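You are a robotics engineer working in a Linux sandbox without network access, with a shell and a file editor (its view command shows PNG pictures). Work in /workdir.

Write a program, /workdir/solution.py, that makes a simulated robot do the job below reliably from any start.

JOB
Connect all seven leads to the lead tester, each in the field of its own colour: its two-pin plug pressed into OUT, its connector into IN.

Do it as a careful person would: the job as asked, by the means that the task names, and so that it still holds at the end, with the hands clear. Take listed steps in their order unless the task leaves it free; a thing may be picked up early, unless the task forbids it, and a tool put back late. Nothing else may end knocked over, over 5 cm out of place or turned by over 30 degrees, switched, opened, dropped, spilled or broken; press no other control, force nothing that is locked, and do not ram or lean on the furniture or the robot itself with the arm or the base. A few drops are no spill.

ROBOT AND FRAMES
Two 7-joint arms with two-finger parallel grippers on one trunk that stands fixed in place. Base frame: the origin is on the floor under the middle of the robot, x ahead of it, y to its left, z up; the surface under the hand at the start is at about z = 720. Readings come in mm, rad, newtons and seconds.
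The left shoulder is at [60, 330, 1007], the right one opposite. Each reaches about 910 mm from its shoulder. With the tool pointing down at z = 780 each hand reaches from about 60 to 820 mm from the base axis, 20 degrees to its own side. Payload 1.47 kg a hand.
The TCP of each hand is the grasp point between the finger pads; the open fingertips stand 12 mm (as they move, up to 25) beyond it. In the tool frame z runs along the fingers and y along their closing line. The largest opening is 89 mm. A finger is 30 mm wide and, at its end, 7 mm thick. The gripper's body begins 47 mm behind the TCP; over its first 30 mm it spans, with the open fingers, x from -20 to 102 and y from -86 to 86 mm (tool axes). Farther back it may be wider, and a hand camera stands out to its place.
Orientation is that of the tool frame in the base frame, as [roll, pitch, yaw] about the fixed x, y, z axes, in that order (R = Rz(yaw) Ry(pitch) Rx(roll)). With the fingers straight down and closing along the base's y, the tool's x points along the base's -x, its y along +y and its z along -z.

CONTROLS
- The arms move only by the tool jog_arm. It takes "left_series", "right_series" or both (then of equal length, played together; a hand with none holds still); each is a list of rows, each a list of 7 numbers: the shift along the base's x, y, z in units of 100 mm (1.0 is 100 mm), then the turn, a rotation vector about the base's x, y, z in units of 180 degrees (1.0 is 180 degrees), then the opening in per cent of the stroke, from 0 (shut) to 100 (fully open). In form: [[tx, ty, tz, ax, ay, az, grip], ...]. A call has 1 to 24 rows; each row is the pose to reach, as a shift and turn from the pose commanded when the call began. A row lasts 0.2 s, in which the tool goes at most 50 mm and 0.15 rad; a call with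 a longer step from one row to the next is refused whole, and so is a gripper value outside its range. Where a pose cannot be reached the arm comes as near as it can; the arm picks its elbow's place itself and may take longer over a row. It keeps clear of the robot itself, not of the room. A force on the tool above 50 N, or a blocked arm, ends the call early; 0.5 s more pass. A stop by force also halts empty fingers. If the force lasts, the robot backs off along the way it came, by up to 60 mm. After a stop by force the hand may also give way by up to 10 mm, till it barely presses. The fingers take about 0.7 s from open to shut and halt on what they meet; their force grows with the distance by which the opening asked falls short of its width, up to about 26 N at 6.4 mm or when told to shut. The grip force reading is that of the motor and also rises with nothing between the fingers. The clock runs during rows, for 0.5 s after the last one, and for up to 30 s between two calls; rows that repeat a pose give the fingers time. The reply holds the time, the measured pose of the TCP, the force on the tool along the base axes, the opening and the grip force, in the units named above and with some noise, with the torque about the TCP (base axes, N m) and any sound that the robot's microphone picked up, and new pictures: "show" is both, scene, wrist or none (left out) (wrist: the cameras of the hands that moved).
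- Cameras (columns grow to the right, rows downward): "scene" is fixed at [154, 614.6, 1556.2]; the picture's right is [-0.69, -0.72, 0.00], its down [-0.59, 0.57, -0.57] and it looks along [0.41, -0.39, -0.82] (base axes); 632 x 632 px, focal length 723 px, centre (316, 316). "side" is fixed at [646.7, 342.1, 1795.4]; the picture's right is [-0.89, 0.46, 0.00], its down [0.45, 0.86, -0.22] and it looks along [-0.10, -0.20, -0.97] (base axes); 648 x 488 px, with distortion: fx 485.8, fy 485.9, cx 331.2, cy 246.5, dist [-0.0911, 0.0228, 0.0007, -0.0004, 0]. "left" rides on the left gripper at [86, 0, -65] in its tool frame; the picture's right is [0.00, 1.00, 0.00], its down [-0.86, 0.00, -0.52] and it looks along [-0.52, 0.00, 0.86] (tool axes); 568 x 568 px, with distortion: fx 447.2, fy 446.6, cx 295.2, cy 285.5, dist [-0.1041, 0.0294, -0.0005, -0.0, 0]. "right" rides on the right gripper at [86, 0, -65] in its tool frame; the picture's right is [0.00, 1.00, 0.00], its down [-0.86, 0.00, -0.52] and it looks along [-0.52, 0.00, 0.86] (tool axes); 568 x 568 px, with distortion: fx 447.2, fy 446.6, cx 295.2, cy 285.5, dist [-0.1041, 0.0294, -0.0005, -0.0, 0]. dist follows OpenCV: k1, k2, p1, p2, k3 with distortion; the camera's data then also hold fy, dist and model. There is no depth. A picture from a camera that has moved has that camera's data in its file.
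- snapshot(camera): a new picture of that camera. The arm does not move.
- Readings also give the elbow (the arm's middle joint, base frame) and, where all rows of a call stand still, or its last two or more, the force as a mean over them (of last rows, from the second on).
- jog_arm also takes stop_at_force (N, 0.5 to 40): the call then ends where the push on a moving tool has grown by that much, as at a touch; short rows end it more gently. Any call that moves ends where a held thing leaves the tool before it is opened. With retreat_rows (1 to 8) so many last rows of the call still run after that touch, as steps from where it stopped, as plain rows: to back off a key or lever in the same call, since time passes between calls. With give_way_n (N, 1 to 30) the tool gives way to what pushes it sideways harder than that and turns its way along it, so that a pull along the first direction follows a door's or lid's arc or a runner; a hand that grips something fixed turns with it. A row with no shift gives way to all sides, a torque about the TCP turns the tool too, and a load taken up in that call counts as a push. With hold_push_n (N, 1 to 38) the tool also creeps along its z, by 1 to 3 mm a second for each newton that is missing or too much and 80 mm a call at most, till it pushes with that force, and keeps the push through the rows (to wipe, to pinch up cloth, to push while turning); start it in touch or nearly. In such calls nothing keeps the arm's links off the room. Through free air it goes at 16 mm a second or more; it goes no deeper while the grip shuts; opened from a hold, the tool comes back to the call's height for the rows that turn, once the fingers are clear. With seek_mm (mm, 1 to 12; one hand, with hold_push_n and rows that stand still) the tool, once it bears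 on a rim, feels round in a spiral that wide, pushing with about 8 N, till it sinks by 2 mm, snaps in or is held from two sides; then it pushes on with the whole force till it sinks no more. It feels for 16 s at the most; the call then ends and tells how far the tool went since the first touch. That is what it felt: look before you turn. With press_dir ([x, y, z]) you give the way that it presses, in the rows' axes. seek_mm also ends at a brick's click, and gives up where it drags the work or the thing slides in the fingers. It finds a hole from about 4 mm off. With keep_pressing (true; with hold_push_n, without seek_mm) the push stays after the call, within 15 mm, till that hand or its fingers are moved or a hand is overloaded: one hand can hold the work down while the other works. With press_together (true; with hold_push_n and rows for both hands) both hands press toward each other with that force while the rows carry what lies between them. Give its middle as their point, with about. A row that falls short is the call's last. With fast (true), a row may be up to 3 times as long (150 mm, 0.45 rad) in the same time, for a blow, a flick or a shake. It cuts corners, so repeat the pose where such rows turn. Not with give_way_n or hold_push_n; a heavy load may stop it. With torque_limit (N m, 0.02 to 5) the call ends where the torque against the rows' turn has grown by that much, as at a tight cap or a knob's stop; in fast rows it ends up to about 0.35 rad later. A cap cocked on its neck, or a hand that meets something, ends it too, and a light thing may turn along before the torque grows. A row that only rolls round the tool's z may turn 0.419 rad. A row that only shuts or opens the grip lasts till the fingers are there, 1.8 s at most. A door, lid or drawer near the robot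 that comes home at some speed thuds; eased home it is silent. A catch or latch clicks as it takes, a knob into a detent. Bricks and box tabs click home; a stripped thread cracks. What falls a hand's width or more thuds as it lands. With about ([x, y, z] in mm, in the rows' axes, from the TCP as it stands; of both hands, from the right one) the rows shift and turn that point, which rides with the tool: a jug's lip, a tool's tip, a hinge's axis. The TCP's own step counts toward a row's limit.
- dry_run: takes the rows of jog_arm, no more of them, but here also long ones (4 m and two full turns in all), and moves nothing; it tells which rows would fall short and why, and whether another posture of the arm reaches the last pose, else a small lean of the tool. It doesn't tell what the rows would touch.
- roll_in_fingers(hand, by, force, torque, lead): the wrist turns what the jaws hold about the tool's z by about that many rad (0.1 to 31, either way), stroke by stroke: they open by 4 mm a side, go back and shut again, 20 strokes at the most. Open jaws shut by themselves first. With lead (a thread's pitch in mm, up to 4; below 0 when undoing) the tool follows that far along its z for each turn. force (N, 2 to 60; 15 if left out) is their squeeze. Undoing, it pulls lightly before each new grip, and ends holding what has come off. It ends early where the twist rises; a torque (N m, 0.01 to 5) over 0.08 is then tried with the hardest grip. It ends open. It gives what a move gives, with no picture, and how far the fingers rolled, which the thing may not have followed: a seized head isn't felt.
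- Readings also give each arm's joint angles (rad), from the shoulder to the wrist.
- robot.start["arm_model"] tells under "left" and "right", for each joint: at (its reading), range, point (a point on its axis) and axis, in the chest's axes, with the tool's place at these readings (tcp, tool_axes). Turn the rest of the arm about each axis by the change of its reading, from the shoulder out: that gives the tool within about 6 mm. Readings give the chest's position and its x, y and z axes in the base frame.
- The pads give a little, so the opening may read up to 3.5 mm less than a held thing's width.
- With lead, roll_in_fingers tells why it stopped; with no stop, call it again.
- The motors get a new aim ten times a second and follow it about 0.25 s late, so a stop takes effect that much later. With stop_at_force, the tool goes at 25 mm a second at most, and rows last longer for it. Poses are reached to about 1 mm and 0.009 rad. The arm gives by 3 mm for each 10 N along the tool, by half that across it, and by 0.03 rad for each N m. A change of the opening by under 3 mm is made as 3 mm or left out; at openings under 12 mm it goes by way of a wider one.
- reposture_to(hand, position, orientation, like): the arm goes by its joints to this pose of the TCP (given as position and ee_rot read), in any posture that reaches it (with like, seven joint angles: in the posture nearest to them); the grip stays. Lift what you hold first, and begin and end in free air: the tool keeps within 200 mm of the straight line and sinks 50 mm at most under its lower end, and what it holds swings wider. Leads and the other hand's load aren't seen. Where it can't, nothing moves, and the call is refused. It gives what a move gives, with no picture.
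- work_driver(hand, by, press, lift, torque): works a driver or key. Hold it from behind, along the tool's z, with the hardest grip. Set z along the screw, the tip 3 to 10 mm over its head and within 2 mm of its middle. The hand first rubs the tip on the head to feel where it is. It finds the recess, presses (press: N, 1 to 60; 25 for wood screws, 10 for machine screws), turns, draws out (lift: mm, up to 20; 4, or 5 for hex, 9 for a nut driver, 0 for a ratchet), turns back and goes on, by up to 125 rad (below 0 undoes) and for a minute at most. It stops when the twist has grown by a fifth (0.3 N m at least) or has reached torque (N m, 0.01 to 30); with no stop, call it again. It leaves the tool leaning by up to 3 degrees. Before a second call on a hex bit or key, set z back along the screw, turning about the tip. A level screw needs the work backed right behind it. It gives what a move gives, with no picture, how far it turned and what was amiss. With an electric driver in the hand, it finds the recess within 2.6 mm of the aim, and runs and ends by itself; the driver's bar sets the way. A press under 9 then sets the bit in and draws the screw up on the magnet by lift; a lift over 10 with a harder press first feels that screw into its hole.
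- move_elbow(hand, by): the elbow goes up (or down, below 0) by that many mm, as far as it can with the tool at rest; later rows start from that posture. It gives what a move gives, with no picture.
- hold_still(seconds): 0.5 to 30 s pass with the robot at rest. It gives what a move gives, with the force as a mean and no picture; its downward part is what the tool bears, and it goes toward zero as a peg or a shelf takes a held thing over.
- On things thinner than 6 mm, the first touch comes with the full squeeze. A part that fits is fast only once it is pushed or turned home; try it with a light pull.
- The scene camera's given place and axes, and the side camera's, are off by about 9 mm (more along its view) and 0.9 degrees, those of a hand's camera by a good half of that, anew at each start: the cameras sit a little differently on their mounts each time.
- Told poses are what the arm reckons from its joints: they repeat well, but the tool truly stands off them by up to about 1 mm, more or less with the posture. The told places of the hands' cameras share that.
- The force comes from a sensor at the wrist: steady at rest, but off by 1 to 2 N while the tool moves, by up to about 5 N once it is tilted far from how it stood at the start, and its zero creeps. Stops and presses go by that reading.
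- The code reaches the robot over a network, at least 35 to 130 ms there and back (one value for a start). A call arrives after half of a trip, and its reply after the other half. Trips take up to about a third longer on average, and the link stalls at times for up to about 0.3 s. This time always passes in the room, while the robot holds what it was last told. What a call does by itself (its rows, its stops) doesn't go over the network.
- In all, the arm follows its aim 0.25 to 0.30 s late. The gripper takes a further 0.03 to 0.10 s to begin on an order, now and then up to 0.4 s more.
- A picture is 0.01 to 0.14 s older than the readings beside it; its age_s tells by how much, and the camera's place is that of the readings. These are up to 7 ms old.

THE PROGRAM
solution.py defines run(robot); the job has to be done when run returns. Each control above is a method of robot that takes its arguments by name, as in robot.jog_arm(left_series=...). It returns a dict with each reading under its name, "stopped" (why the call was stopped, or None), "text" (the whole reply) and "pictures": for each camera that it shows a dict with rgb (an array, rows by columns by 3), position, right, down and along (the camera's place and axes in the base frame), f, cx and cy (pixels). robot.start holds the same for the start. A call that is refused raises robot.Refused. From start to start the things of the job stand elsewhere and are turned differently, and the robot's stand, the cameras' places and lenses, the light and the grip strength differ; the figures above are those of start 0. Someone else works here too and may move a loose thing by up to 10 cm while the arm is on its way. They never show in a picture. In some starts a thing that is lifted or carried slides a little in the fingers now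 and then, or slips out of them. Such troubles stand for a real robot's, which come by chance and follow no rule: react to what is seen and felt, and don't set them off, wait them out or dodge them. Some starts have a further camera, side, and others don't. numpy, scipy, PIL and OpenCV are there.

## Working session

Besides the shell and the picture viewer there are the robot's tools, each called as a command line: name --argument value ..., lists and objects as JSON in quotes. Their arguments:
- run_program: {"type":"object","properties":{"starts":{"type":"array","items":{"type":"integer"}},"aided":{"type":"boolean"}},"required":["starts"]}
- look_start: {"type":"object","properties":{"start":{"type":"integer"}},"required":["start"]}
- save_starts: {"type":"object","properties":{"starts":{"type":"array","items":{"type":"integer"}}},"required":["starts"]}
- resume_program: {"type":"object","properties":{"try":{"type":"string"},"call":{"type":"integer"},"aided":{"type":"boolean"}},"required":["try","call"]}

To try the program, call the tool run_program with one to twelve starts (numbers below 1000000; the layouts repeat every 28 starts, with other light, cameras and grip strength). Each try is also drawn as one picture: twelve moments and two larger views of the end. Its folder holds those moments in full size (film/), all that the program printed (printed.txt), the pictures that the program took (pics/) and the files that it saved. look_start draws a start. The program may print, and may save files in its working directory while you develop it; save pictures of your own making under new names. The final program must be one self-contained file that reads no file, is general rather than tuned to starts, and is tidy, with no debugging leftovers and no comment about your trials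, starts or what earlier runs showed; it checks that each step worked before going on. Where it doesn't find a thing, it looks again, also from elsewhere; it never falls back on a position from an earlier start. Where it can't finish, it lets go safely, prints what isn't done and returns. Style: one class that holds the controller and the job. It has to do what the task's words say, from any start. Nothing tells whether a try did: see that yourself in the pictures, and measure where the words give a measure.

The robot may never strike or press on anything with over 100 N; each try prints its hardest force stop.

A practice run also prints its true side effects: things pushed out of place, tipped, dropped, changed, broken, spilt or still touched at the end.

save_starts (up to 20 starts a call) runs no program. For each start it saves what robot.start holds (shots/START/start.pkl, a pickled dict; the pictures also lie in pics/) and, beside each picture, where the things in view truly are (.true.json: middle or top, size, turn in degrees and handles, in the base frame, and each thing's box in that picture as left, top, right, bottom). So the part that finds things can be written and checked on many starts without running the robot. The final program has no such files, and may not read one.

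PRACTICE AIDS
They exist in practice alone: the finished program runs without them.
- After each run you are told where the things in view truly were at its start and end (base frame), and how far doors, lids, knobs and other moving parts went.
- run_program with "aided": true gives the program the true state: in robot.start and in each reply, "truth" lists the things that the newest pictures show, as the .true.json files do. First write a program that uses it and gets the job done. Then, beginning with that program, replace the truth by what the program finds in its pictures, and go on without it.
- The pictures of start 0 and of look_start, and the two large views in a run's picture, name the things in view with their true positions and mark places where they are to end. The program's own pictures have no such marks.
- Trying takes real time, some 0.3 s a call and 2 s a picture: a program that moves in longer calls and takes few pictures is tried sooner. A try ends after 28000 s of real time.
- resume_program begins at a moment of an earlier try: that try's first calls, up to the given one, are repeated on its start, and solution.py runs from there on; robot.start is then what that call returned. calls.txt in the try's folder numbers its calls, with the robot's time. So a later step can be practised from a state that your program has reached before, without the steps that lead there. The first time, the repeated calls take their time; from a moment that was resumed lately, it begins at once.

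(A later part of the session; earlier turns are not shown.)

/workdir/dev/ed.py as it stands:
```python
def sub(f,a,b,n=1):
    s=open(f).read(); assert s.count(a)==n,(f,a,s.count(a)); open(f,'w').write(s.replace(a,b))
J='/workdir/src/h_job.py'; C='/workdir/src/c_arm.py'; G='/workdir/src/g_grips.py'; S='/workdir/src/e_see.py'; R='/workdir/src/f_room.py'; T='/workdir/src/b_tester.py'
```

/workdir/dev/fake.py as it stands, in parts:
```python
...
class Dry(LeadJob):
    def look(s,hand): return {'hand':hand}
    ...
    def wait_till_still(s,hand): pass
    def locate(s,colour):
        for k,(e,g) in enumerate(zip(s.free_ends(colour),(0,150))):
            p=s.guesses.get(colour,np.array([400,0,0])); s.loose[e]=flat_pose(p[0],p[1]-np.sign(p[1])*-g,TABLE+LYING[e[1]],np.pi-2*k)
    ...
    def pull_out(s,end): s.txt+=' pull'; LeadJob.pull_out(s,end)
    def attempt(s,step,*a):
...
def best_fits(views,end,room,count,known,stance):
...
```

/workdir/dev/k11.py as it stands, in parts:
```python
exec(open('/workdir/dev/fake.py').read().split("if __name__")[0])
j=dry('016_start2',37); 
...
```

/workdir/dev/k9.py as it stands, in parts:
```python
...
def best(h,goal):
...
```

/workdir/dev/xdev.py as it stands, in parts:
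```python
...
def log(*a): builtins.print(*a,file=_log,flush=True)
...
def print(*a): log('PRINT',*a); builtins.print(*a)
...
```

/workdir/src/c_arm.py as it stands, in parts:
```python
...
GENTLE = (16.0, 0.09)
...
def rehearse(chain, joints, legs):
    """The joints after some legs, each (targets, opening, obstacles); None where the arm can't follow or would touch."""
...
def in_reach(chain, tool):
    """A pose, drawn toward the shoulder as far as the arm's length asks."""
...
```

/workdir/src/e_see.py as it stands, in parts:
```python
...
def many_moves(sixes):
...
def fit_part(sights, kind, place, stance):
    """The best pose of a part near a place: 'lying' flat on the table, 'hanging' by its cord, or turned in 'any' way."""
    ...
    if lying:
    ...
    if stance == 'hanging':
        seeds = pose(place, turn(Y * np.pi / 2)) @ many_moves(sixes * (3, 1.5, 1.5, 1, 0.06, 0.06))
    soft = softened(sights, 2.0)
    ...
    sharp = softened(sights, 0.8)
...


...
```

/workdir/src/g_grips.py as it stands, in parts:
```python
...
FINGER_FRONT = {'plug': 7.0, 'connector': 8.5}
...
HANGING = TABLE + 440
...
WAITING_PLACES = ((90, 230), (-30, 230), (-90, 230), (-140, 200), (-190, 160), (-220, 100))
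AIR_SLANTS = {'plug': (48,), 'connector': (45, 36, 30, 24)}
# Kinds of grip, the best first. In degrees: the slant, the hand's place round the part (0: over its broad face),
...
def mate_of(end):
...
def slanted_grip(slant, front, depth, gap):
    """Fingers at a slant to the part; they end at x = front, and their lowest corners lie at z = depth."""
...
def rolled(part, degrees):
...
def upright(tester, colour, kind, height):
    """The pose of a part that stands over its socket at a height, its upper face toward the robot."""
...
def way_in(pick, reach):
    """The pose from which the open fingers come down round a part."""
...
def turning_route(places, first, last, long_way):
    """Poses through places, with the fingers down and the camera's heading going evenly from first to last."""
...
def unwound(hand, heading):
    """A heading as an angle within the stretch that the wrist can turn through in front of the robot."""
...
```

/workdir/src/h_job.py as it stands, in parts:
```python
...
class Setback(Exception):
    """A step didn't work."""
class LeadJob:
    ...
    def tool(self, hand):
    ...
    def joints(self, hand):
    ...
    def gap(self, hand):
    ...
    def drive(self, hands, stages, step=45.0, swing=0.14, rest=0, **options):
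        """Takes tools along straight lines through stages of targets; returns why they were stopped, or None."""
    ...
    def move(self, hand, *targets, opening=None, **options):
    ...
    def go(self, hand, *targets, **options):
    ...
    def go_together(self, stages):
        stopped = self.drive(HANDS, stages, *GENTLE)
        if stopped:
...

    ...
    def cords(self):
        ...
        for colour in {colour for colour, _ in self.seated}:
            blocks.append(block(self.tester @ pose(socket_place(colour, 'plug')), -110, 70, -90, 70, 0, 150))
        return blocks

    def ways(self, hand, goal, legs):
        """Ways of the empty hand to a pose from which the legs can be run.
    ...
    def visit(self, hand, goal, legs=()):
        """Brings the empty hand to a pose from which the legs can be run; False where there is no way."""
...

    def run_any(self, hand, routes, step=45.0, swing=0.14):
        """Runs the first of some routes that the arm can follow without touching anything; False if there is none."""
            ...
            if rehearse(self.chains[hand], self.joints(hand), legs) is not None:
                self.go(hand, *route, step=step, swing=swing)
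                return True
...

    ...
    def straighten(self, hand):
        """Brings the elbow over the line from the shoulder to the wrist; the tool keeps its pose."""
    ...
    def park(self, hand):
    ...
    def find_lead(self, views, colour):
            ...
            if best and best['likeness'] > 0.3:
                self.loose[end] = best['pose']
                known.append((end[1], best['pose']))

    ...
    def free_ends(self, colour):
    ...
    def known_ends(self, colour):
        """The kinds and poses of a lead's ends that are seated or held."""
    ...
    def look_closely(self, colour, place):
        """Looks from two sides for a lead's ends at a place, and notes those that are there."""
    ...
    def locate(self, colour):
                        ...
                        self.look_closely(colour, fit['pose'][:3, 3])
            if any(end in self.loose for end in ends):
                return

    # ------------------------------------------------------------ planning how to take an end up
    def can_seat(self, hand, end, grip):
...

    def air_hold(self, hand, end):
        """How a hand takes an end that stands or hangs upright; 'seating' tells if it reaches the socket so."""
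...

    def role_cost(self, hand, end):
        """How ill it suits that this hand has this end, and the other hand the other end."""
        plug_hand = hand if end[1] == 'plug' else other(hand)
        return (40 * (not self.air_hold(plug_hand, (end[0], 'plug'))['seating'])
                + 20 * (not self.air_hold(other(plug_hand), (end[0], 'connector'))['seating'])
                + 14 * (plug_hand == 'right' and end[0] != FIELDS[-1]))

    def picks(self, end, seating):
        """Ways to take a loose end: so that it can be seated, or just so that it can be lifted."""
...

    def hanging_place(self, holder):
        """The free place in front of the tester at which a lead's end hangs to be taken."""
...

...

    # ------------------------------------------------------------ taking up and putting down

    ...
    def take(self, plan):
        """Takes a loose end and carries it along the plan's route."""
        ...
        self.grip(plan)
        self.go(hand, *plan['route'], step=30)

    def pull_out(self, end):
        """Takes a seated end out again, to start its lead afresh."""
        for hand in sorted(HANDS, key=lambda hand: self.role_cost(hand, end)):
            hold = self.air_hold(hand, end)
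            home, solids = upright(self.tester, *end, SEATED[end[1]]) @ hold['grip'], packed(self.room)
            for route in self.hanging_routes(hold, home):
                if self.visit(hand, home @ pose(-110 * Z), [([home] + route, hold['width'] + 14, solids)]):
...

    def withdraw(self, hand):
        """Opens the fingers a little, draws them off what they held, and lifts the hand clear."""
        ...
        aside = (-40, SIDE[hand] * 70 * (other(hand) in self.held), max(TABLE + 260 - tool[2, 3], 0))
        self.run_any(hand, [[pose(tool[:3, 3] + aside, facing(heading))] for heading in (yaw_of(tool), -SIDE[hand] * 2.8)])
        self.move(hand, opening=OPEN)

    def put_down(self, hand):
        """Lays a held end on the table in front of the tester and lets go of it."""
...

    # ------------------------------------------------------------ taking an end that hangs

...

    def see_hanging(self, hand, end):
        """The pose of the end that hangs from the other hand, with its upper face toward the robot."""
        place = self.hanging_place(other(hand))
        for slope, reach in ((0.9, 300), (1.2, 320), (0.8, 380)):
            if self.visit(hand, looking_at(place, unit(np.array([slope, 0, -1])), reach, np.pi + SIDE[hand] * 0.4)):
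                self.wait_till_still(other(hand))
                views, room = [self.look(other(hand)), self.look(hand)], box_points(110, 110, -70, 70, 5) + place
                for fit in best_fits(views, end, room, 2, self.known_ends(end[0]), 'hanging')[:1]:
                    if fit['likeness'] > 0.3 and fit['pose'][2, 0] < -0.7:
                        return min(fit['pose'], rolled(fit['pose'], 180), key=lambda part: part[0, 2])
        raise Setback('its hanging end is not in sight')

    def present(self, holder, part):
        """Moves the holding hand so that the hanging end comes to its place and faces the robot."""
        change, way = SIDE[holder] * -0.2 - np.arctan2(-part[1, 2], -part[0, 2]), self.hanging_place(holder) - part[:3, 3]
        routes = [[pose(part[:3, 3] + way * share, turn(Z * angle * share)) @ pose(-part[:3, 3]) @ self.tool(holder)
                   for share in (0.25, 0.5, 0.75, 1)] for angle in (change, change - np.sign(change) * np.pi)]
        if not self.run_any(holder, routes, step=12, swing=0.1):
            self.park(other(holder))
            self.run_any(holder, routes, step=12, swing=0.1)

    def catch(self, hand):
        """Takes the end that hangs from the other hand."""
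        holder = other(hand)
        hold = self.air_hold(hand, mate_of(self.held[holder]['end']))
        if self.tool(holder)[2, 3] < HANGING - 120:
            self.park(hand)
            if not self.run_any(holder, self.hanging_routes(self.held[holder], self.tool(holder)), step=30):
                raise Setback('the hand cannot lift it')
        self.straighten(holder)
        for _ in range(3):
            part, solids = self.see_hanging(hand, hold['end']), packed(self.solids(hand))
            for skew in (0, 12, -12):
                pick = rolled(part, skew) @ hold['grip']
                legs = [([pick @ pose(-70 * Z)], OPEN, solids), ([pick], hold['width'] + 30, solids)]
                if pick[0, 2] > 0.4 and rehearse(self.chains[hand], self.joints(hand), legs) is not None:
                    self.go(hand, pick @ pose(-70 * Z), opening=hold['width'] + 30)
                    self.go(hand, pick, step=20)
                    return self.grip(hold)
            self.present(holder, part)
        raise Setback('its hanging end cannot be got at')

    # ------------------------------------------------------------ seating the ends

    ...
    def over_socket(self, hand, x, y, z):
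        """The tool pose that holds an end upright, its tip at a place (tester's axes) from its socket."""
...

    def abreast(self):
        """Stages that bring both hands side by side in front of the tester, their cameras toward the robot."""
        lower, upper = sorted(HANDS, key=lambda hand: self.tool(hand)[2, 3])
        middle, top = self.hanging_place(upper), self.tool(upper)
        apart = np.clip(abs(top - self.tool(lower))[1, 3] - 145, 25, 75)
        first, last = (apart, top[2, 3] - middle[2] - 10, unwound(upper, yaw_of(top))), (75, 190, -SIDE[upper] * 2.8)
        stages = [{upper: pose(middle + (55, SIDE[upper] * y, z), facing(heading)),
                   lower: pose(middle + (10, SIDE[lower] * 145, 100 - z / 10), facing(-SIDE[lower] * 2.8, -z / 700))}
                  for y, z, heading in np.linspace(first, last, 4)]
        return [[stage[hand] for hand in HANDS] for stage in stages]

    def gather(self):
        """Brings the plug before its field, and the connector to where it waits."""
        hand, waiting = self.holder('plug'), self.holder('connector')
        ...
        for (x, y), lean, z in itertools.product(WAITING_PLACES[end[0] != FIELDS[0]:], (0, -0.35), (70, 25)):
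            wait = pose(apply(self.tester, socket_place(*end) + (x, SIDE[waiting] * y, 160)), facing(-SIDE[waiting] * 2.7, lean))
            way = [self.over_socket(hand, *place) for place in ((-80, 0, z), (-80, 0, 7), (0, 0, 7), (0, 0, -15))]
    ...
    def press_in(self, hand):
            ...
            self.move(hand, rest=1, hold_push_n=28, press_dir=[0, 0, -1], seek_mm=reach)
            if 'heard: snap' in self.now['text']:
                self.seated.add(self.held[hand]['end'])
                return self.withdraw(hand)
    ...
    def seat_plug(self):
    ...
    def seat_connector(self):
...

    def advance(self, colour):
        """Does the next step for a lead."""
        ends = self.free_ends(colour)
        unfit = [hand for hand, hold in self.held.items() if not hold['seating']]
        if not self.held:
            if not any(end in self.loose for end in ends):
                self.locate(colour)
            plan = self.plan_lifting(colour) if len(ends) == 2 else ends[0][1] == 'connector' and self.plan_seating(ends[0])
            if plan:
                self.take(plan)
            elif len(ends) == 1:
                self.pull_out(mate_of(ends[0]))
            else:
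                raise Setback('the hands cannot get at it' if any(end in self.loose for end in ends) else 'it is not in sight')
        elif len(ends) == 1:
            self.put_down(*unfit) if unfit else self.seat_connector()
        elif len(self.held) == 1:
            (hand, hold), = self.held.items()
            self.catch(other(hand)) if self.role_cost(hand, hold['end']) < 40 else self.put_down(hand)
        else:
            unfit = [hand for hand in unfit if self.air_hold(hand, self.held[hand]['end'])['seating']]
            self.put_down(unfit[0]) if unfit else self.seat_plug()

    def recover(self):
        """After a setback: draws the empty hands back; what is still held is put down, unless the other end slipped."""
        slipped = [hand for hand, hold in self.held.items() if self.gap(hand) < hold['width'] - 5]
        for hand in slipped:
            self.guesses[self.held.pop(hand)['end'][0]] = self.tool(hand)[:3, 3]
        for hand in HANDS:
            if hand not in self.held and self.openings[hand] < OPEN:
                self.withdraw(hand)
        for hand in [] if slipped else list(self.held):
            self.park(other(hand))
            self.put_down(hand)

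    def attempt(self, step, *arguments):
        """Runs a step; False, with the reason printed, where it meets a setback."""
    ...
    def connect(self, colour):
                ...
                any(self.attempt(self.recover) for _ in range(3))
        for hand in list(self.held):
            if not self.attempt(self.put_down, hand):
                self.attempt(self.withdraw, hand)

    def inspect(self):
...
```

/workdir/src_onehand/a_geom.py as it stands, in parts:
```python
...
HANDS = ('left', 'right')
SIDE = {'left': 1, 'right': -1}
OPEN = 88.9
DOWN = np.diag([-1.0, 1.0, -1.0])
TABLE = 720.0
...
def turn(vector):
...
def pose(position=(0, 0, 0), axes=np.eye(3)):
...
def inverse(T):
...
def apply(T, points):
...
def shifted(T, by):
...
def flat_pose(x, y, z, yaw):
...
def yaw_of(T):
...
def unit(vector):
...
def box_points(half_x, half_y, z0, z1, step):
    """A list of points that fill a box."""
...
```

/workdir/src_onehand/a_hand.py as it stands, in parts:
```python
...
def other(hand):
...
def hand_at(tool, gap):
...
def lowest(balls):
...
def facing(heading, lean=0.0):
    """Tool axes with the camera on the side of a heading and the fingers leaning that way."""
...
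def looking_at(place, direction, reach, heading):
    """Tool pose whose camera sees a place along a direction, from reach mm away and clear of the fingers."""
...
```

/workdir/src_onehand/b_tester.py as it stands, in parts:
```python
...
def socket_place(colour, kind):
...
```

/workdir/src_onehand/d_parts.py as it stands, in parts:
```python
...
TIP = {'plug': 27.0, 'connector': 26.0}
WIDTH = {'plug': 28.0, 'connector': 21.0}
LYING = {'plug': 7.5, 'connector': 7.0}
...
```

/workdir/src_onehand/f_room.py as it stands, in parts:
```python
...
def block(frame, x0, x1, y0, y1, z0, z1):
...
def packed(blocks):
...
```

View /workdir/view/a.png

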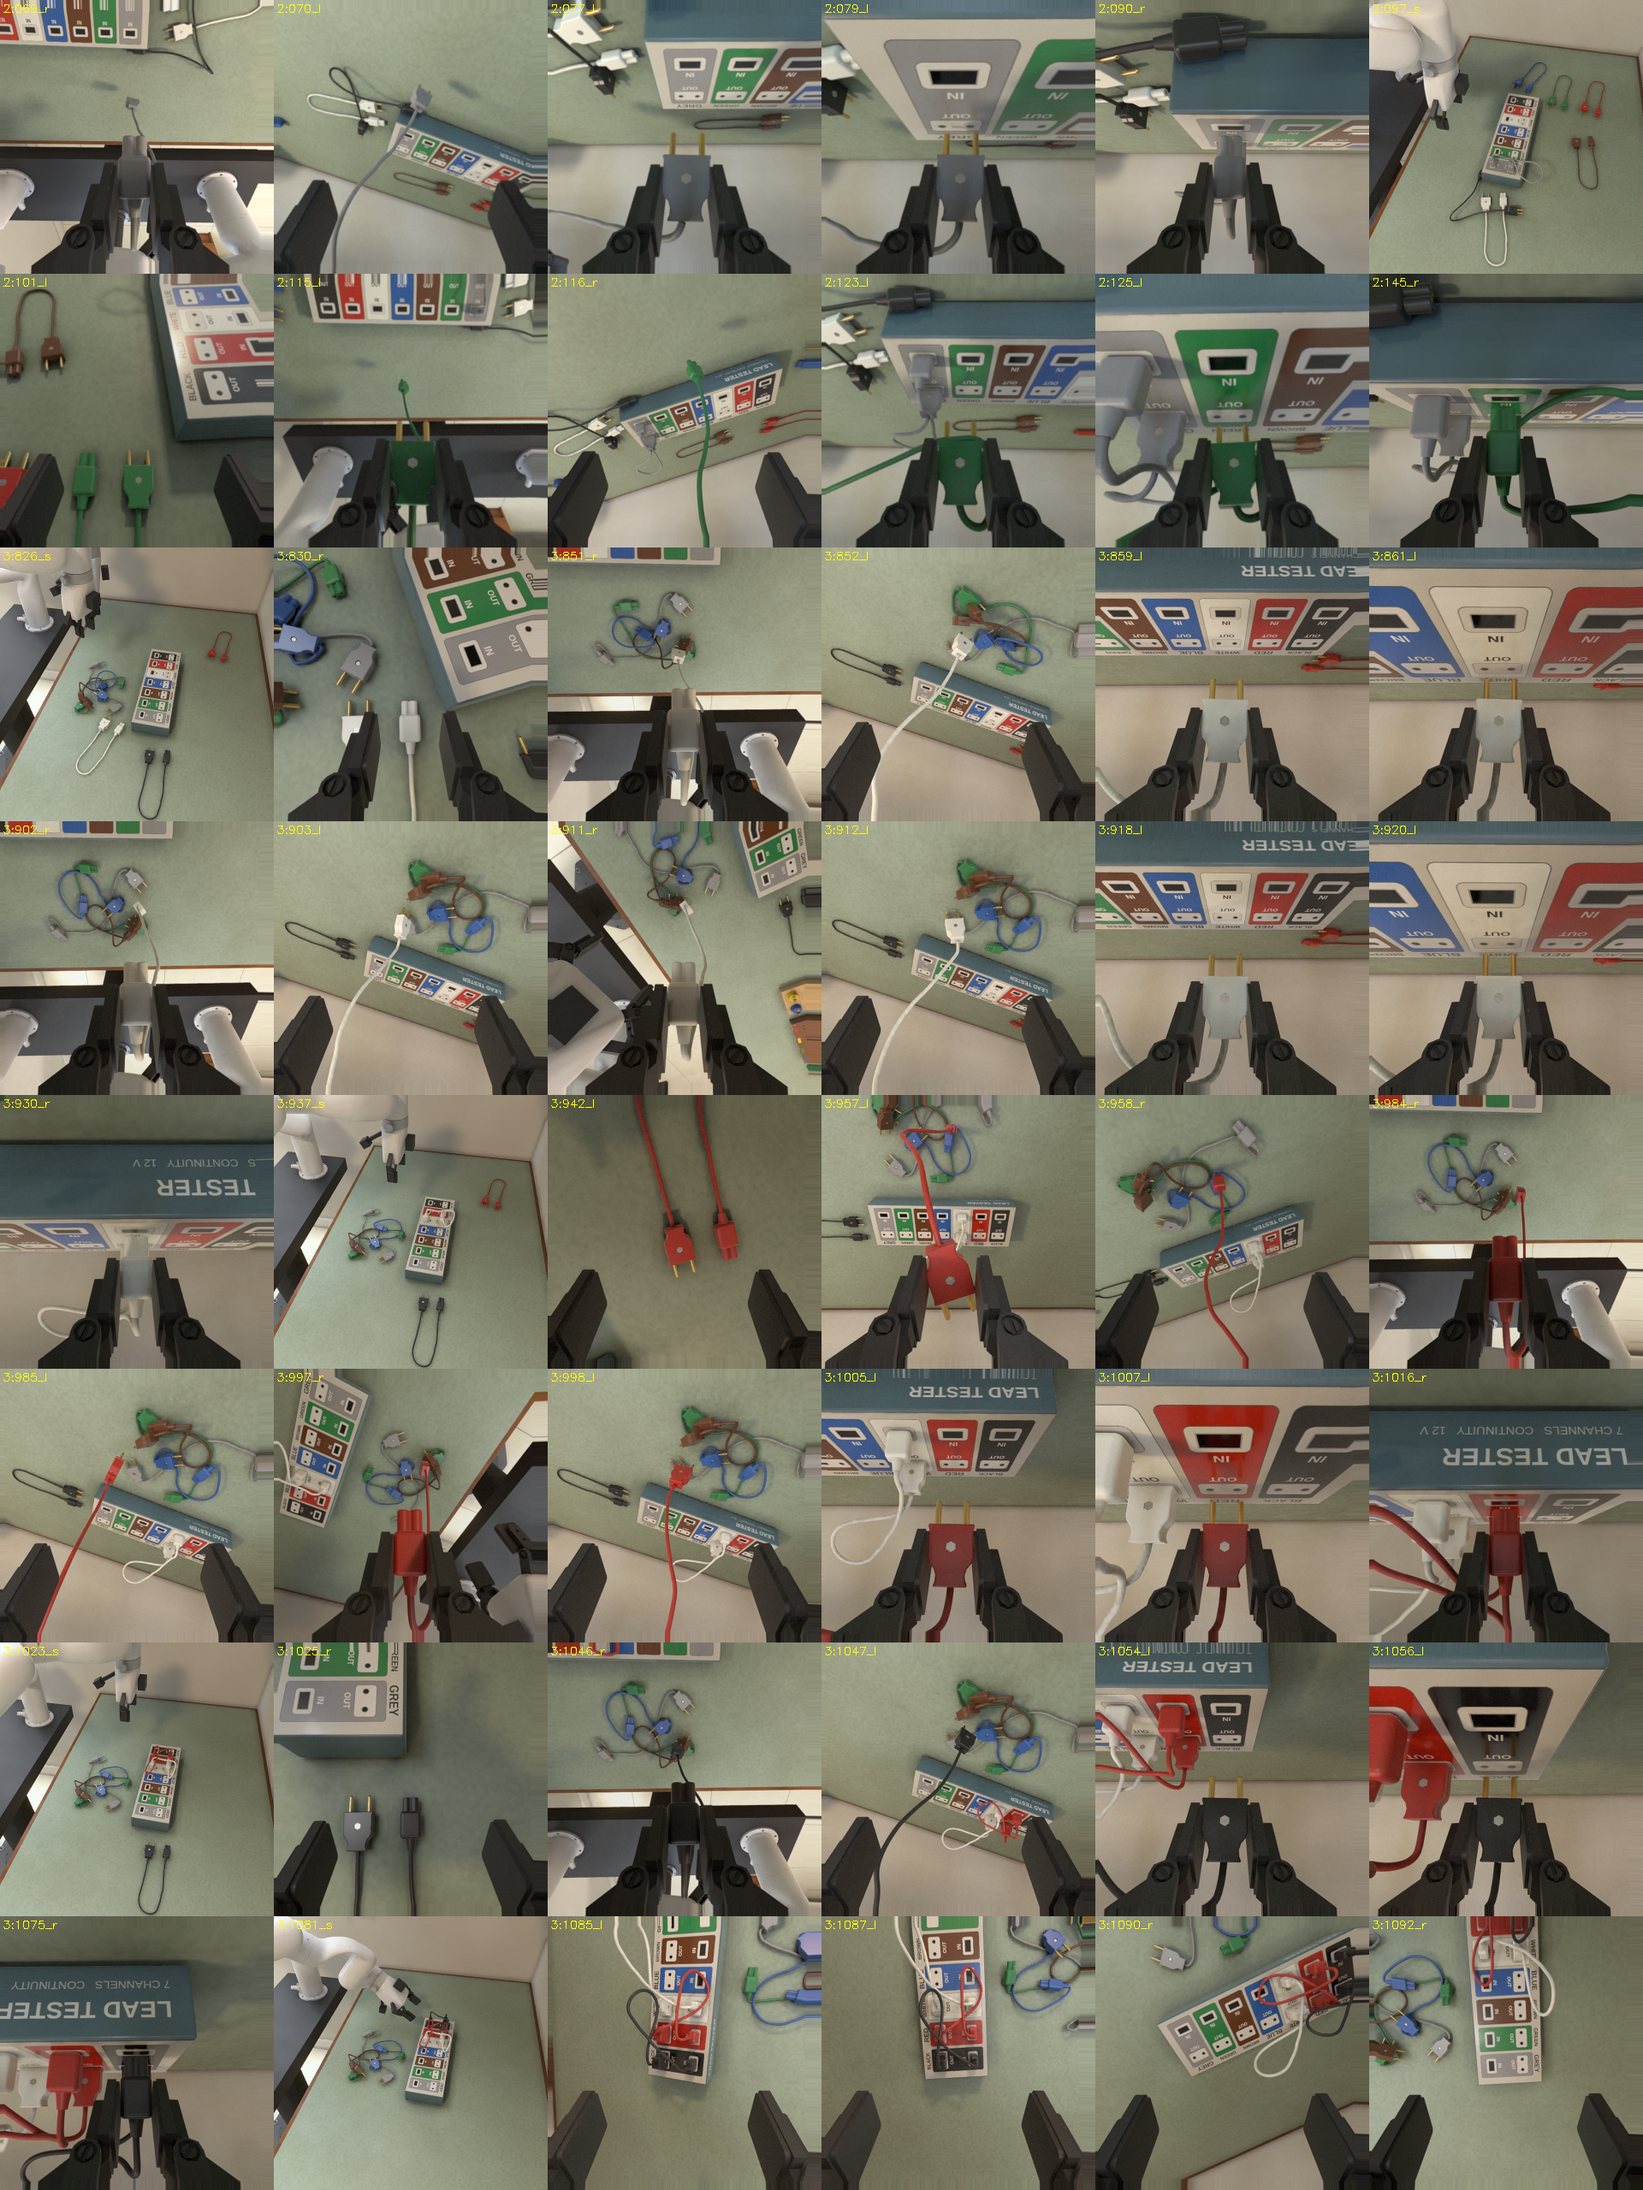

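```bash
cd /workdir; cat > dev/ins.py <<'E'
import sys,glob,re
for d in sorted(glob.glob(f'/workdir/runs/{sys.argv[1]}_start*')):
    L=open(d+'/log.txt').read().split('\n'); c=''; pre=None
    for i,l in enumerate(L):
        if l.startswith('>advance'): c=l.split()[1]
        if 'first touch' in l or 'heard: snap' in l:
            g=lambda s,k:[float(x) for x in re.search(k+r'=\[([^]]*)\]',s)[1].split(',')]
            p0,p1=g(L[i-1],' p'),g(l,' p'); t=lambda s:int(re.search(r' t=(\d+)',s)[1])
            print(d[-6:],c,l.split()[0],l.split()[2],'F0',g(L[i-1],'F'),'d',[round(a-b,1) for a,b in zip(p1,p0)],'F',g(l,'F'),re.search(r'gap=(\S+)',l)[1],t(l)-t(L[i-1]),'s','SNAP' if 'snap' in l else '')
E
python3 dev/ins.py 024 | awk '{f=$6 $7 $8; print}' | grep -v 'F0 \[[^]]*-\?[0-9][0-9]\.[0-9][^]]*\]' | cut -c1-130 | tail -62
```

```text
start0 red #743 l F0 [0.4, -3.4, 1.2] d [-6.4, -5.1, -13.4] F [2.0, -0.5, 0.7] 28.1 9 s 
start0 red #746 l F0 [0.0, -0.3, -0.2] d [-10.6, -3.0, -24.4] F [1.9, -0.6, 2.4] 28.1 12 s 
start0 black #882 l F0 [0.3, 0.0, -0.4] d [0.7, 0.1, -23.8] F [0.8, 0.2, 0.5] 28.3 7 s SNAP
start0 black #891 r F0 [2.1, -1.1, -3.0] d [-5.8, 0.5, -19.5] F [3.1, -0.8, -2.5] 21.3 10 s 
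start0 black #898 r F0 [2.3, -1.1, -2.9] d [-3.9, 0.4, -26.0] F [2.8, -0.5, -2.1] 21.3 5 s SNAP
start1 green #328 l F0 [0.6, -4.4, 2.6] d [-8.6, -8.4, -14.3] F [1.1, -0.4, 1.6] 28.1 11 s 
start1 green #335 l F0 [0.6, -2.6, 1.1] d [-12.4, -8.2, -16.9] F [0.4, -1.4, 1.7] 28.1 17 s 
start1 green #338 l F0 [0.0, 0.6, 0.7] d [-0.4, -6.0, -18.4] F [-2.8, 2.9, 11.6] 28.1 18 s 
start1 brown #475 l F0 [0.3, -3.6, 3.3] d [-2.1, -3.3, -24.2] F [0.4, 1.7, 1.8] 28.1 11 s 
start1 brown #482 l F0 [0.3, 1.2, 0.8] d [-1.8, -2.8, -26.0] F [0.9, 0.0, 1.8] 28.1 5 s 
start1 brown #485 l F0 [0.0, 1.2, 0.5] d [-1.3, -1.2, -31.3] F [0.6, 1.5, 2.8] 28.4 10 s 
start1 blue #684 l F0 [0.8, -2.4, 1.3] d [-4.7, -5.1, -9.8] F [0.3, 1.8, 1.8] 28.1 9 s 
start1 blue #691 l F0 [0.6, -0.1, -0.4] d [-4.7, -3.0, -12.0] F [1.2, 0.7, 0.1] 28.1 8 s 
start1 blue #694 l F0 [0.4, 0.6, -0.7] d [5.6, -2.5, -15.7] F [2.2, 3.0, 6.6] 28.1 18 s 
start1 blue #766 l F0 [0.8, 1.8, -1.2] d [-3.6, -0.2, -14.1] F [-2.1, -3.6, 10.4] 28.1 18 s 
start1 blue #773 l F0 [1.2, 1.4, -1.0] d [-5.5, 0.2, -16.2] F [-4.0, -0.2, 8.7] 28.1 18 s 
start1 blue #776 l F0 [0.6, 1.7, -1.0] d [-5.2, 2.2, -24.8] F [0.7, -3.4, 7.7] 28.1 19 s 
start1 blue #838 l F0 [0.4, 1.5, 0.0] d [-1.5, -1.4, -22.6] F [1.7, 1.0, 0.6] 28.4 6 s SNAP
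start1 blue #847 r F0 [-0.3, 0.5, 0.8] d [-0.7, -0.2, -21.8] F [0.3, 0.4, 0.6] 20.8 9 s SNAP
start1 white #883 l F0 [0.6, 1.2, -0.6] d [-0.5, -0.7, -19.9] F [0.6, 1.5, 0.7] 28.4 5 s 
start1 white #890 l F0 [0.4, 0.8, -0.6] d [0.7, -1.2, -24.8] F [1.1, 1.1, -0.3] 28.4 4 s SNAP
start1 white #899 r F0 [0.1, 0.0, 0.7] d [-1.7, -0.4, -23.9] F [0.7, 0.9, 1.1] 21.2 4 s SNAP
start1 red #934 l F0 [1.6, -9.5, 5.4] d [3.1, -9.7, -4.9] F [-0.4, 0.9, 2.2] 28.1 3 s 
start1 red #941 l F0 [0.6, -1.4, 0.5] d [-3.6, -3.2, -19.9] F [0.6, -0.2, 3.4] 28.1 6 s 
start1 red #944 l F0 [0.1, 0.5, -0.1] d [-2.8, -0.8, -26.7] F [0.7, 0.3, 2.8] 28.1 7 s 
start2 grey #81 l F0 [0.5, -0.2, -0.2] d [0.0, 0.1, -21.3] F [1.0, -1.3, 0.6] 27.9 3 s SNAP
start2 grey #92 r F0 [0.0, -0.3, 0.2] d [-2.7, 0.3, -23.2] F [0.6, 0.2, 0.8] 20.7 6 s SNAP
start2 green #127 l F0 [0.0, -5.9, 2.3] d [-4.6, -3.7, -14.9] F [0.7, -1.8, 1.1] 27.9 12 s 
start2 green #134 l F0 [0.3, -3.4, 1.1] d [-2.5, -3.7, -20.9] F [0.6, -2.7, 1.1] 27.9 5 s 
start2 green #137 l F0 [0.8, -0.9, 0.1] d [-0.1, -0.5, -32.0] F [1.1, -1.4, 2.1] 27.9 5 s SNAP
start2 green #147 r F0 [0.1, -0.2, 0.3] d [-1.4, 0.3, -23.1] F [1.1, 0.1, 0.3] 20.7 5 s SNAP
start2 blue #442 l F0 [-0.8, -8.1, 5.0] d [0.1, -10.9, -6.6] F [-0.1, -3.8, 2.3] 27.9 2 s 
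start2 blue #449 l F0 [-0.3, -5.2, 3.0] d [-1.9, -1.8, -20.8] F [0.1, -2.0, 2.4] 27.9 8 s 
start2 blue #452 l F0 [0.5, -1.5, 0.0] d [-1.6, 0.4, -29.4] F [0.1, -1.7, 2.2] 27.9 9 s 
start2 white #676 l F0 [1.1, -0.6, 0.3] d [0.7, 0.0, -21.9] F [2.1, -0.9, 0.1] 28.3 4 s SNAP
start2 white #685 r F0 [0.3, -0.2, -0.2] d [-3.0, -7.3, -9.4] F [-2.8, -2.7, 11.5] 20.7 11 s 
start2 white #692 r F0 [0.2, -0.5, -0.2] d [-8.1, 2.0, -10.3] F [-1.5, -6.4, 10.5] 20.7 14 s 
start2 white #695 r F0 [-0.1, -0.5, -0.2] d [5.1, -0.3, -22.3] F [0.8, 1.7, 0.7] 20.7 19 s 
start2 white #724 l F0 [1.0, -1.1, 1.4] d [1.0, -4.2, -6.9] F [0.7, -0.8, 0.6] 20.7 5 s 
start2 white #731 l F0 [1.1, -0.8, 1.0] d [-4.3, -4.5, -9.8] F [0.7, -0.8, 1.7] 20.7 11 s 
start2 white #734 l F0 [1.2, -1.0, 0.4] d [-0.7, -2.9, -15.9] F [1.3, -0.7, 0.9] 20.7 6 s 
start2 black #997 r F0 [0.2, -0.2, -0.5] d [-0.2, 1.6, -20.1] F [0.6, -0.5, 0.3] 28.3 8 s 
start2 black #1004 r F0 [0.5, -1.1, -0.5] d [-0.4, 1.2, -24.5] F [1.3, 0.2, -0.4] 28.3 4 s SNAP
start2 black #1014 l F0 [0.4, 0.0, 1.1] d [-4.3, 0.2, -22.1] F [-0.1, -0.7, 4.9] 20.7 5 s 
start2 black #1021 l F0 [1.6, -0.5, 0.8] d [-2.8, -0.1, -25.8] F [1.4, -0.8, 1.6] 20.7 5 s SNAP
start3 green #406 l F0 [0.1, -4.1, 2.3] d [-0.7, -12.9, -6.2] F [0.5, -0.3, 0.7] 28.0 4 s 
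start3 green #413 l F0 [0.0, -1.8, 1.2] d [-4.5, -4.8, -22.7] F [0.4, 0.4, 0.5] 28.0 8 s 
start3 green #416 l F0 [0.1, 1.6, -1.1] d [-3.8, -1.8, -30.2] F [0.8, 1.0, 0.5] 28.0 7 s 
start3 blue #767 l F0 [-0.4, -1.7, 2.5] d [-3.8, -2.0, -22.1] F [0.8, 1.3, 0.5] 28.0 12 s 
start3 blue #774 l F0 [0.4, -0.7, 0.7] d [-4.2, -3.8, -22.2] F [0.2, 0.7, 1.3] 28.0 14 s 
start3 blue #777 l F0 [0.6, 1.7, -1.0] d [-3.6, -0.7, -29.2] F [1.0, 0.8, 0.5] 28.0 9 s 
start3 white #863 l F0 [1.1, 2.1, -1.1] d [-0.6, -1.6, -13.2] F [2.7, 0.5, -0.3] 28.4 3 s 
start3 white #870 l F0 [1.1, 2.1, -1.0] d [0.4, -1.7, -15.1] F [2.8, 0.7, -0.7] 28.4 12 s 
start3 white #873 l F0 [0.9, 1.6, -1.0] d [2.3, -0.7, -22.4] F [2.9, 0.6, 0.0] 28.4 8 s 
start3 white #922 l F0 [0.5, 2.0, -1.0] d [-0.1, -1.5, -23.8] F [1.0, 1.4, 0.6] 28.4 4 s SNAP
start3 white #932 r F0 [-0.5, 0.4, -0.1] d [1.1, 1.0, -19.6] F [0.6, 0.8, 1.0] 20.8 5 s SNAP
start3 red #1009 l F0 [0.3, 1.4, -0.8] d [1.0, -0.1, -24.1] F [1.2, 1.1, 0.4] 28.4 6 s SNAP
start3 red #1018 r F0 [-0.9, 0.6, 0.1] d [-0.4, 0.3, -17.8] F [0.4, 1.5, 0.3] 21.2 5 s SNAP
start3 black #1058 l F0 [-0.2, 1.7, -1.1] d [0.8, -1.1, -19.3] F [1.3, 0.9, 0.4] 28.4 6 s 
start3 black #1065 l F0 [0.1, 1.6, -0.4] d [1.6, -0.6, -21.3] F [0.8, 1.2, 0.6] 28.4 4 s 
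start3 black #1068 l F0 [0.0, 1.6, -0.9] d [0.8, -0.1, -32.1] F [-1.6, 1.5, 1.2] 28.4 12 s SNAP
start3 black #1077 r F0 [-0.3, 0.9, 0.0] d [-1.5, 0.7, -18.2] F [-0.2, 0.5, 0.9] 20.8 4 s SNAP
```

```bash
cd /workdir; cp -r src src_v024; python3 - <<'E'
exec(open('dev/ed.py').read())
s=open(J).read()
def replace_between(s,a,b,new):
    i=s.index(a); k=s.index(b,i); return s[:i]+new+s[k:]
s=replace_between(s,"    def air_hold(self","    def role_cost",'''    def air_holds(self, hand, end):
        """The holds from which a hand can seat an end that it takes where that stands or hangs; the best first."""
        kind = end[1]
        grips = [slanted_grip(np.radians(slant), FINGER_FRONT[kind], -LYING[kind] - 6, WIDTH[kind]) for slant in AIR_SLANTS[kind]]
        return [{'hand': hand, 'end': end, 'grip': grip, 'width': WIDTH[kind], 'seating': self.can_seat(hand, end, grip)}
                for grip in [grip for grip in grips if self.can_seat(hand, end, grip)] or grips]

''')
s=s.replace("not self.air_hold(plug_hand, (end[0], 'plug'))['seating']","not self.air_holds(plug_hand, (end[0], 'plug'))[0]['seating']")
s=s.replace("not self.air_hold(other(plug_hand), (end[0], 'connector'))['seating']","not self.air_holds(other(plug_hand), (end[0], 'connector'))[0]['seating']")
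s=s.replace("    def picks(self, end, seating):",'''    def best_hand(self, end):
        return min(HANDS, key=lambda hand: self.role_cost(hand, end))

    def picks(self, end, seating):''')
s=replace_between(s,"    def hanging_place(self","    # ------------------------------------------------------------ taking up and",'''    def in_front(self, y, height):
        """The place at some y and height in the free strip between the robot and the tester."""
        along = apply(inverse(self.tester), (450, y, 0))[1]
        return np.array([np.clip(apply(self.tester, (-185, along, 0))[0], 340, 430), y, TABLE + height])

    def hanging_place(self, holder):
        return self.in_front(SIDE[holder] * 50, 100)

    def hanging_routes(self, hand, start, last):
        """Routes that lift a lead by one end till it hangs free, and bring it round the seated leads to a last pose."""
        x, y, _ = apply(inverse(self.tester), start[:3, 3])
        places, taken = [start[:3, 3]], [socket_place(*end)[1] for end in self.seated]
        if taken and x > -150:
            beside = min(min(y, min(taken) - 150), max(y, max(taken) + 110), key=lambda beside: abs(beside - y))
            places = apply(self.tester, [(x, beside, 0), (-170, beside, 0)])
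        places = [in_reach(self.chains[hand], pose(np.append(place[:2], HANGING), DOWN))[:3, 3] for place in [*places, last[:3, 3]]]
        return [[shifted(start, 50 * Z)] + turning_route(places, yaw_of(start), yaw_of(last), long_way) + [last]
                for long_way in (False, True)]

    def offering_routes(self, hand, start):
        """Routes after which the other end of the lead in this hand hangs at the hanging place."""
        axes = facing(INWARD[hand])
        return self.hanging_routes(hand, start, pose(self.hanging_place(hand) + axes @ (60, 0, -310), axes))

    def laying_routes(self, hold, start):
        """Routes that bring a held end just over the table in front of the tester, turned so that it is easily taken again."""
        hand, end, grip = hold['hand'], hold['end'], hold['grip']
        side, hangs = SIDE[self.best_hand(end)], mate_of(end) not in self.seated and other(hand) not in self.held
        if mate_of(end) in self.seated:
            side = SIDE[min(HANDS, key=lambda hand: (not self.air_holds(hand, end)[0]['seating'], hand == 'left'))]
            rows = apply(self.tester, socket_place(*end) - 130 * X)[1] + np.array([0, -50, 50])
        elif hangs:
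            others = [apply(part, -back * X) for part in self.loose.values() for back in (0, 60, 120, 170)] + [1000 * X]
            rows = sorted((20, 80, -40, 140), key=lambda y: -min(90, *(
                np.linalg.norm(others - self.in_front(y + side * back, 0), axis=1).min() for back in (-30, 60, 170))))
        else:
            rows = [SIDE[hand] * 110]
        for y, upright_share, away in itertools.product(rows[:3], (0, 1), (1.57, 2.2, 3.0)):
            tip, backward = yaw_of(self.tester) - side * away, grip[0, 0] < 0
            axes = facing(tip + np.pi * backward, (1 - upright_share) * np.arcsin(grip[0, 2]) * (1 - 2 * backward))
            down = pose(self.in_front(y, 25 - lowest(hand_at(pose(axes=axes), hold['width']))), axes)
            if hangs:
                last = pose(self.in_front(y + side * 170, 420), facing(yaw_of(down)))
                yield from (route + [down] for route in self.hanging_routes(hand, start, last))
            else:
                yield [shifted(start, Z * max(TABLE + 170 - start[2, 3], 0)), shifted(down, 130 * Z), down]

    def completed(self, plan, routes):
        """The plan with one of the routes to follow the pick, if the arm can run it."""
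        hand, width, over = plan['hand'], plan['width'], way_in(plan['pick'], 70)
        solids = packed(self.solids(hand, plan['end']))
        approach = ([plan['pick']], width + 14, solids)
        for route in routes if any(self.ways(hand, over, [approach])) else ():
            legs = [approach, (route, width, solids)]
            if any(self.ways(hand, over, legs)):
                return dict(plan, route=route, legs=legs)
        return None

    def plan_lifting(self, colour):
        """A plan that offers a lead to the other hand, or else lays it out where that can be done; or None."""
        ends = [end for end in self.free_ends(colour) if end in self.loose]
        plans = [(plan['cost'] + self.role_cost(plan['hand'], end), plan) for end in ends for plan in self.picks(end, True)]
        plans += [(plan['cost'] + self.role_cost(self.best_hand(end), end), plan)
                  for end in ends for plan in self.picks(end, False)[:40]]
        for cost, plan in sorted(plans, key=lambda pair: pair[0]):
            if not plan['seating']:
                plan = self.completed(plan, itertools.islice(self.laying_routes(plan, plan['pick']), 12))
            else:
                plan = cost < 40 and self.completed(plan, self.offering_routes(plan['hand'], plan['pick']))
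            if plan:
                return plan
        return None

    def plan_seating(self, end):
        """A plan that takes a loose connector straight to its socket, or None."""
        for plan in self.picks(end, True) if end in self.loose and end[1] == 'connector' else ():
            pick, over = plan['pick'], upright(self.tester, *end, TIP[end[1]] + 55) @ plan['grip']
            whole = plan['cost'] < 12 and self.completed(plan, [[shifted(pick, Z * max(TABLE + 150 - pick[2, 3], 40)), over]])
            if whole:
                return whole
        return None

    def plan(self, colour):
        ends = self.free_ends(colour)
        return self.plan_lifting(colour) if len(ends) == 2 else self.plan_seating(ends[0])

''')
s=s.replace("""        self.go(hand, *plan['route'], step=30)
""","""        self.go(hand, *plan['route'], step=30)
        if not plan['seating']:
            self.set_down(hand)
""")
s=s.replace("hold = self.air_hold(hand, end)\n","hold = self.air_holds(hand, end)[0]\n").replace("for route in self.hanging_routes(hold, home):","for route in self.offering_routes(hand, home):")
s=s.replace("for heading in (yaw_of(tool), -SIDE[hand] * 2.8)])","for heading in (yaw_of(tool), INWARD[hand])])")
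s=replace_between(s,"    def put_down(self","    # ------------------------------------------------------------ taking an end that",'''    def set_down(self, hand):
        """Lowers a held end till it touches, lets go of it and looks how it lies."""
        self.move(hand, shifted(self.tool(hand), -30 * Z), step=10, stop_at_force=3)
        colour = self.held[hand]['end'][0]
        self.guesses[colour] = (self.tool(hand) @ inverse(self.held[hand]['grip']))[:3, 3]
        self.withdraw(hand)
        if not self.held:
            self.look_closely(colour, self.guesses[colour])

    def put_down(self, hand):
        """Lays a held end on the table in front of the tester."""
        if len(self.held) == 2:
            self.go_together(self.abreast())
        self.park(other(hand))
        self.run_any(hand, self.laying_routes(self.held[hand], self.tool(hand)), step=30, stop_at_force=15)
        self.set_down(hand)

''')
s=s.replace("def run_any(self, hand, routes, step=45.0, swing=0.14):","def run_any(self, hand, routes, step=45.0, swing=0.14, **options):").replace("self.go(hand, *route, step=step, swing=swing)","self.go(hand, *route, step=step, swing=swing, **options)")
s=replace_between(s,"    def see_hanging(self","    # ------------------------------------------------------------ seating the ends",'''    def see_hanging(self, hand, end):
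        """The pose of the end that hangs from the other hand."""
        place = self.hanging_place(other(hand))
        for x, y, reach in ((0.4, 0.9, 330), (0.0, 0.9, 370), (0.9, 1.1, 340)):
            if self.visit(hand, looking_at(place, unit(np.array([x, -SIDE[hand] * y, -1])), reach, np.pi + SIDE[hand] * 0.2)):
                self.wait_till_still(other(hand))
                views, room = [self.look(other(hand)), self.look(hand)], box_points(110, 110, -70, 90, 5) + place
                for fit in best_fits(views, end, room, 2, self.known_ends(end[0]), 'hanging')[:1]:
                    if fit['likeness'] > 0.3:
                        return fit['pose']
        raise Setback('its hanging end is not in sight')

    def present(self, holder, part):
        """Moves the holding hand so that the hanging end comes to its place and a broad face of it toward the robot."""
        way, routes = self.hanging_place(holder) - part[:3, 3], []
        for face in sorted((part[:3, 2], -part[:3, 2]), key=lambda face: face[0] + 4 * max(face[2] - 0.15, 0)):
            change = (INWARD[holder] - np.arctan2(face[1], face[0]) + np.pi) % (2 * np.pi) - np.pi
            routes += [[pose(part[:3, 3] + way * share, turn(Z * angle * share)) @ pose(-part[:3, 3]) @ self.tool(holder)
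                        for share in np.linspace(0, 1, 9)[1:]] for angle in (change, change - np.sign(change) * 2 * np.pi)
                       if abs(angle) < 4]
        if not self.run_any(holder, routes, step=12, swing=0.1):
            self.park(other(holder))
            self.run_any(holder, routes, step=12, swing=0.1)

    def catch(self, hand):
        """Takes the end that hangs from the other hand."""
        holder = other(hand)
        end = mate_of(self.held[holder]['end'])
        if self.tool(holder)[2, 3] < HANGING - 120:
            self.park(hand)
            if not self.run_any(holder, self.offering_routes(holder, self.tool(holder)), step=30):
                raise Setback('the hand cannot lift it')
        self.straighten(holder)
        for _ in range(3):
            part = self.see_hanging(hand, end)
            wide, near = (packed(self.solids(hand) + [block(pose(apply(part, -45 * X)), -x, x, -y, y, 0, 260)])
                          for x, y in ((30, 50), (5, 5)))
            for skew, hold, face in itertools.product((0, 12, -12), self.air_holds(hand, end), (0, 180)):
                pick = rolled(part, face + skew) @ hold['grip']
                way = [pick @ pose(-back * Z) for back in (130, 60, 0)]
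                legs = [(way[:1], OPEN, wide), (way[1:], hold['width'] + 30, near)]
                if pick[0, 2] > 0.3 and rehearse(self.chains[hand], self.joints(hand), legs) is not None:
                    self.go(hand, *way[:2], opening=hold['width'] + 30)
                    self.go(hand, pick, step=20)
                    return self.grip(hold)
            self.present(holder, part)
        raise Setback('its hanging end cannot be got at')

''')
s=replace_between(s,"    def abreast(self","    def gather(self",'''    def abreast(self):
        """Stages that bring both hands side by side in front of the tester, their cameras toward the robot.

        The upper hand turns first, while the cord hangs straight and cannot wind round its fingers."""
        lower, upper = sorted(HANDS, key=lambda hand: self.tool(hand)[2, 3])
        top, bottom = self.tool(upper), self.tool(lower)
        stages = [{upper: pose(top[:3, 3] - 20 * Z, facing(heading)), lower: bottom}
                  for heading in np.linspace(unwound(upper, yaw_of(top)), INWARD[upper], 3)[1:]]
        stages += [{hand: pose(self.in_front(SIDE[hand] * 110, height), facing(INWARD[hand]))
                    for hand, height in zip((lower, upper), heights)} for heights in ((130, 330), (210, 210))]
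        return [[stage[hand] for hand in HANDS] for stage in stages[0 if (top - bottom)[2, 3] > 200 else 3:]]

''')
s=s.replace("facing(-SIDE[waiting] * 2.7, lean)","facing(INWARD[waiting], lean)")
s=s.replace("self.drive(HANDS, stages, *GENTLE)","self.drive(HANDS, stages, *GENTLE, stop_at_force=12)")
s=s.replace("""            if 'heard: snap' in self.now['text']:
                self.seated""","""            if 'heard: snap' not in self.now['text'] and (self.tool(hand) - self.over_socket(hand, 0, 0, 0))[2, 3] < -8:
                self.move(hand, rest=1, hold_push_n=38, press_dir=[0, 0, -1], seek_mm=1)
            if 'heard: snap' in self.now['text']:
                self.seated""")
s=replace_between(s,"    def advance(self","    def attempt(self",'''    def advance(self, colour):
        """Does the next step for a lead."""
        ends = self.free_ends(colour)
        unfit = [hand for hand, hold in self.held.items() if not hold['seating']]
        if not self.held:
            plan = self.plan(colour)
            if not (plan and plan['seating']) and not all(end in self.loose for end in ends):
                self.locate(colour)
                plan = self.plan(colour)
            if plan:
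                self.take(plan)
            elif len(ends) == 1:
                self.pull_out(mate_of(ends[0]))
            else:
                raise Setback('the hands cannot get at it' if any(end in self.loose for end in ends) else 'it is not in sight')
        elif len(ends) == 1:
            self.put_down(*unfit) if unfit else self.seat_connector()
        elif len(self.held) == 1:
            self.put_down(*unfit) if unfit else self.catch(other(*self.held))
        else:
            unfit = [hand for hand in unfit if self.air_holds(hand, self.held[hand]['end'])[0]['seating']]
            self.put_down(unfit[0]) if unfit else self.seat_plug()

    def recover(self):
        """After a setback: draws the empty hands back; what is still held is put down, unless the other end slipped."""
        slipped = [hand for hand, hold in self.held.items() if self.gap(hand) < hold['width'] - 5]
        for hand in slipped:
            self.guesses[self.held.pop(hand)['end'][0]] = self.tool(hand)[:3, 3]
        for hand in HANDS:
            if hand not in self.held and self.openings[hand] < OPEN:
                self.withdraw(hand)
        for hand in [] if slipped else list(self.held):
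            if not self.attempt(self.put_down, hand) and hand in self.held:
                self.set_down(hand)

''')
s=s.replace("""        for hand in list(self.held):
            if not self.attempt(self.put_down, hand):
                self.attempt(self.withdraw, hand)
""","""        if self.held:
            self.attempt(self.recover)
""")
s=s.replace("""            if any(end in self.loose for end in ends):
                return
""","""            if any(end in self.loose for end in ends):
                return
""")
s=s.replace("""                self.loose[end] = best['pose']
""","""                self.loose[end], self.guesses[colour] = best['pose'], best['pose'][:3, 3]
""")
s=s.replace("""            blocks.append(block(self.tester @ pose(socket_place(colour, 'plug')), -110, 70, -90, 70, 0, 150))
""","""            blocks.append(block(self.tester @ pose(socket_place(colour, 'plug')), -110, 70, -90, 70, 0, 150))
        for hand in self.held:
            blocks.append(block(self.tool(hand), -100, -10, -60, 60, 0, 350))
""")
open(J,'w').write(s)
sub(G,"AIR_SLANTS = {'plug': (48,), 'connector': (45, 36, 30, 24)}","AIR_SLANTS = {'plug': (48, 55, 62), 'connector': (45, 36, 55, 30, 24, 65)}\n# The heading at which a hand has its camera toward the robot and a little toward the other hand.\nINWARD = {'left': -2.85, 'right': 2.85}")
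sub(S,"seeds = pose(place, turn(Y * np.pi / 2)) @ many_moves(sixes * (3, 1.5, 1.5, 1, 0.06, 0.06))","seeds = pose(place, turn(Y * np.pi / 2)) @ many_moves(sixes * (2.5, 1.5, 1.5, 1, 0.3, 0.3))")
sub(S,"[:9 if stance == 'any' else 3])","[:3 if lying else 9])")
s=open('dev/fake.py').read()
s=s.replace("""    def locate(s,colour):
""","""    def look_closely(s,colour,place): s.loose[s.last[0]]=s.last[1]
    def set_down(s,hand):
        h=s.held[hand]; p=s.tool(hand)@inverse(h['grip']); s.last=(h['end'],flat_pose(p[0,3],p[1,3],TABLE+LYING[h['end'][1]],yaw_of(p))); s.txt+=f" lay{p[:2,3].round().astype(int)}{np.degrees(yaw_of(p)):.0f}"; LeadJob.set_down(s,hand)
    def present(s,*a): s.txt+=' p'; LeadJob.present(s,*a)
    def locate(s,colour):
        s.txt+=' loc'
""")
open('dev/fake.py','w').write(s)
E
V=2 timeout 550 python3 dev/fake.py 2>&1 | cut -c1-500 | head -60
```

```text
Traceback (most recent call last):
  File "/workdir/dev/fake.py", line 68, in <module>
    for d,n in (('016_start0',36),('016_start1',37),('016_start2',37),('016_start3',37)): print(d,play(dry(d,n)))
                                                                                                  ~~~~^^^^^^^^^^
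  File "/workdir/dev/fake.py", line 61, in play
    j.connect(c)
    ~~~~~~~~~^^^
  File "/workdir/src/h_job.py", line 690, in connect
    if not (self.attempt(self.advance, colour) if self.tester_known else self.attempt(self.take_stock)):
            ~~~~~~~~~~~~^^^^^^^^^^^^^^^^^^^^^^
  File "/workdir/dev/fake.py", line 43, in attempt
    try: step(*a)
         ~~~~^^^^
  File "/workdir/src/h_job.py", line 651, in advance
    self.take(plan)
    ~~~~~~~~~^^^^^^
  File "/workdir/src/h_job.py", line 447, in take
    self.set_down(hand)
    ~~~~~~~~~~~~~^^^^^^
  File "/workdir/src/h_job.py", line 482, in set_down
    self.look_closely(colour, self.guesses[colour])
    ~~~~~~~~~~~~~~~~~^^^^^^^^^^^^^^^^^^^^^^^^^^^^^^
  File "/workdir/src/h_job.py", line 250, in look_closely
    for fit in best_fits(views, end, box_points(90, 90, -40, 40, 4) + place, 3, known)[:1]:
               ~~~~~~~~~^^^^^^^^^^^^^^^^^^^^^^^^^^^^^^^^^^^^^^^^^^^^^^^^^^^^^^^^^^^^^^
TypeError: best_fits() missing 1 required positional argument: 'stance'Traceback (most recent call last):
  File "<stdin>", line 259, in <module>
  File "<string>", line 2, in sub
AssertionError: ('/workdir/src/e_see.py', "[:9 if stance == 'any' else 3])", 0)
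```

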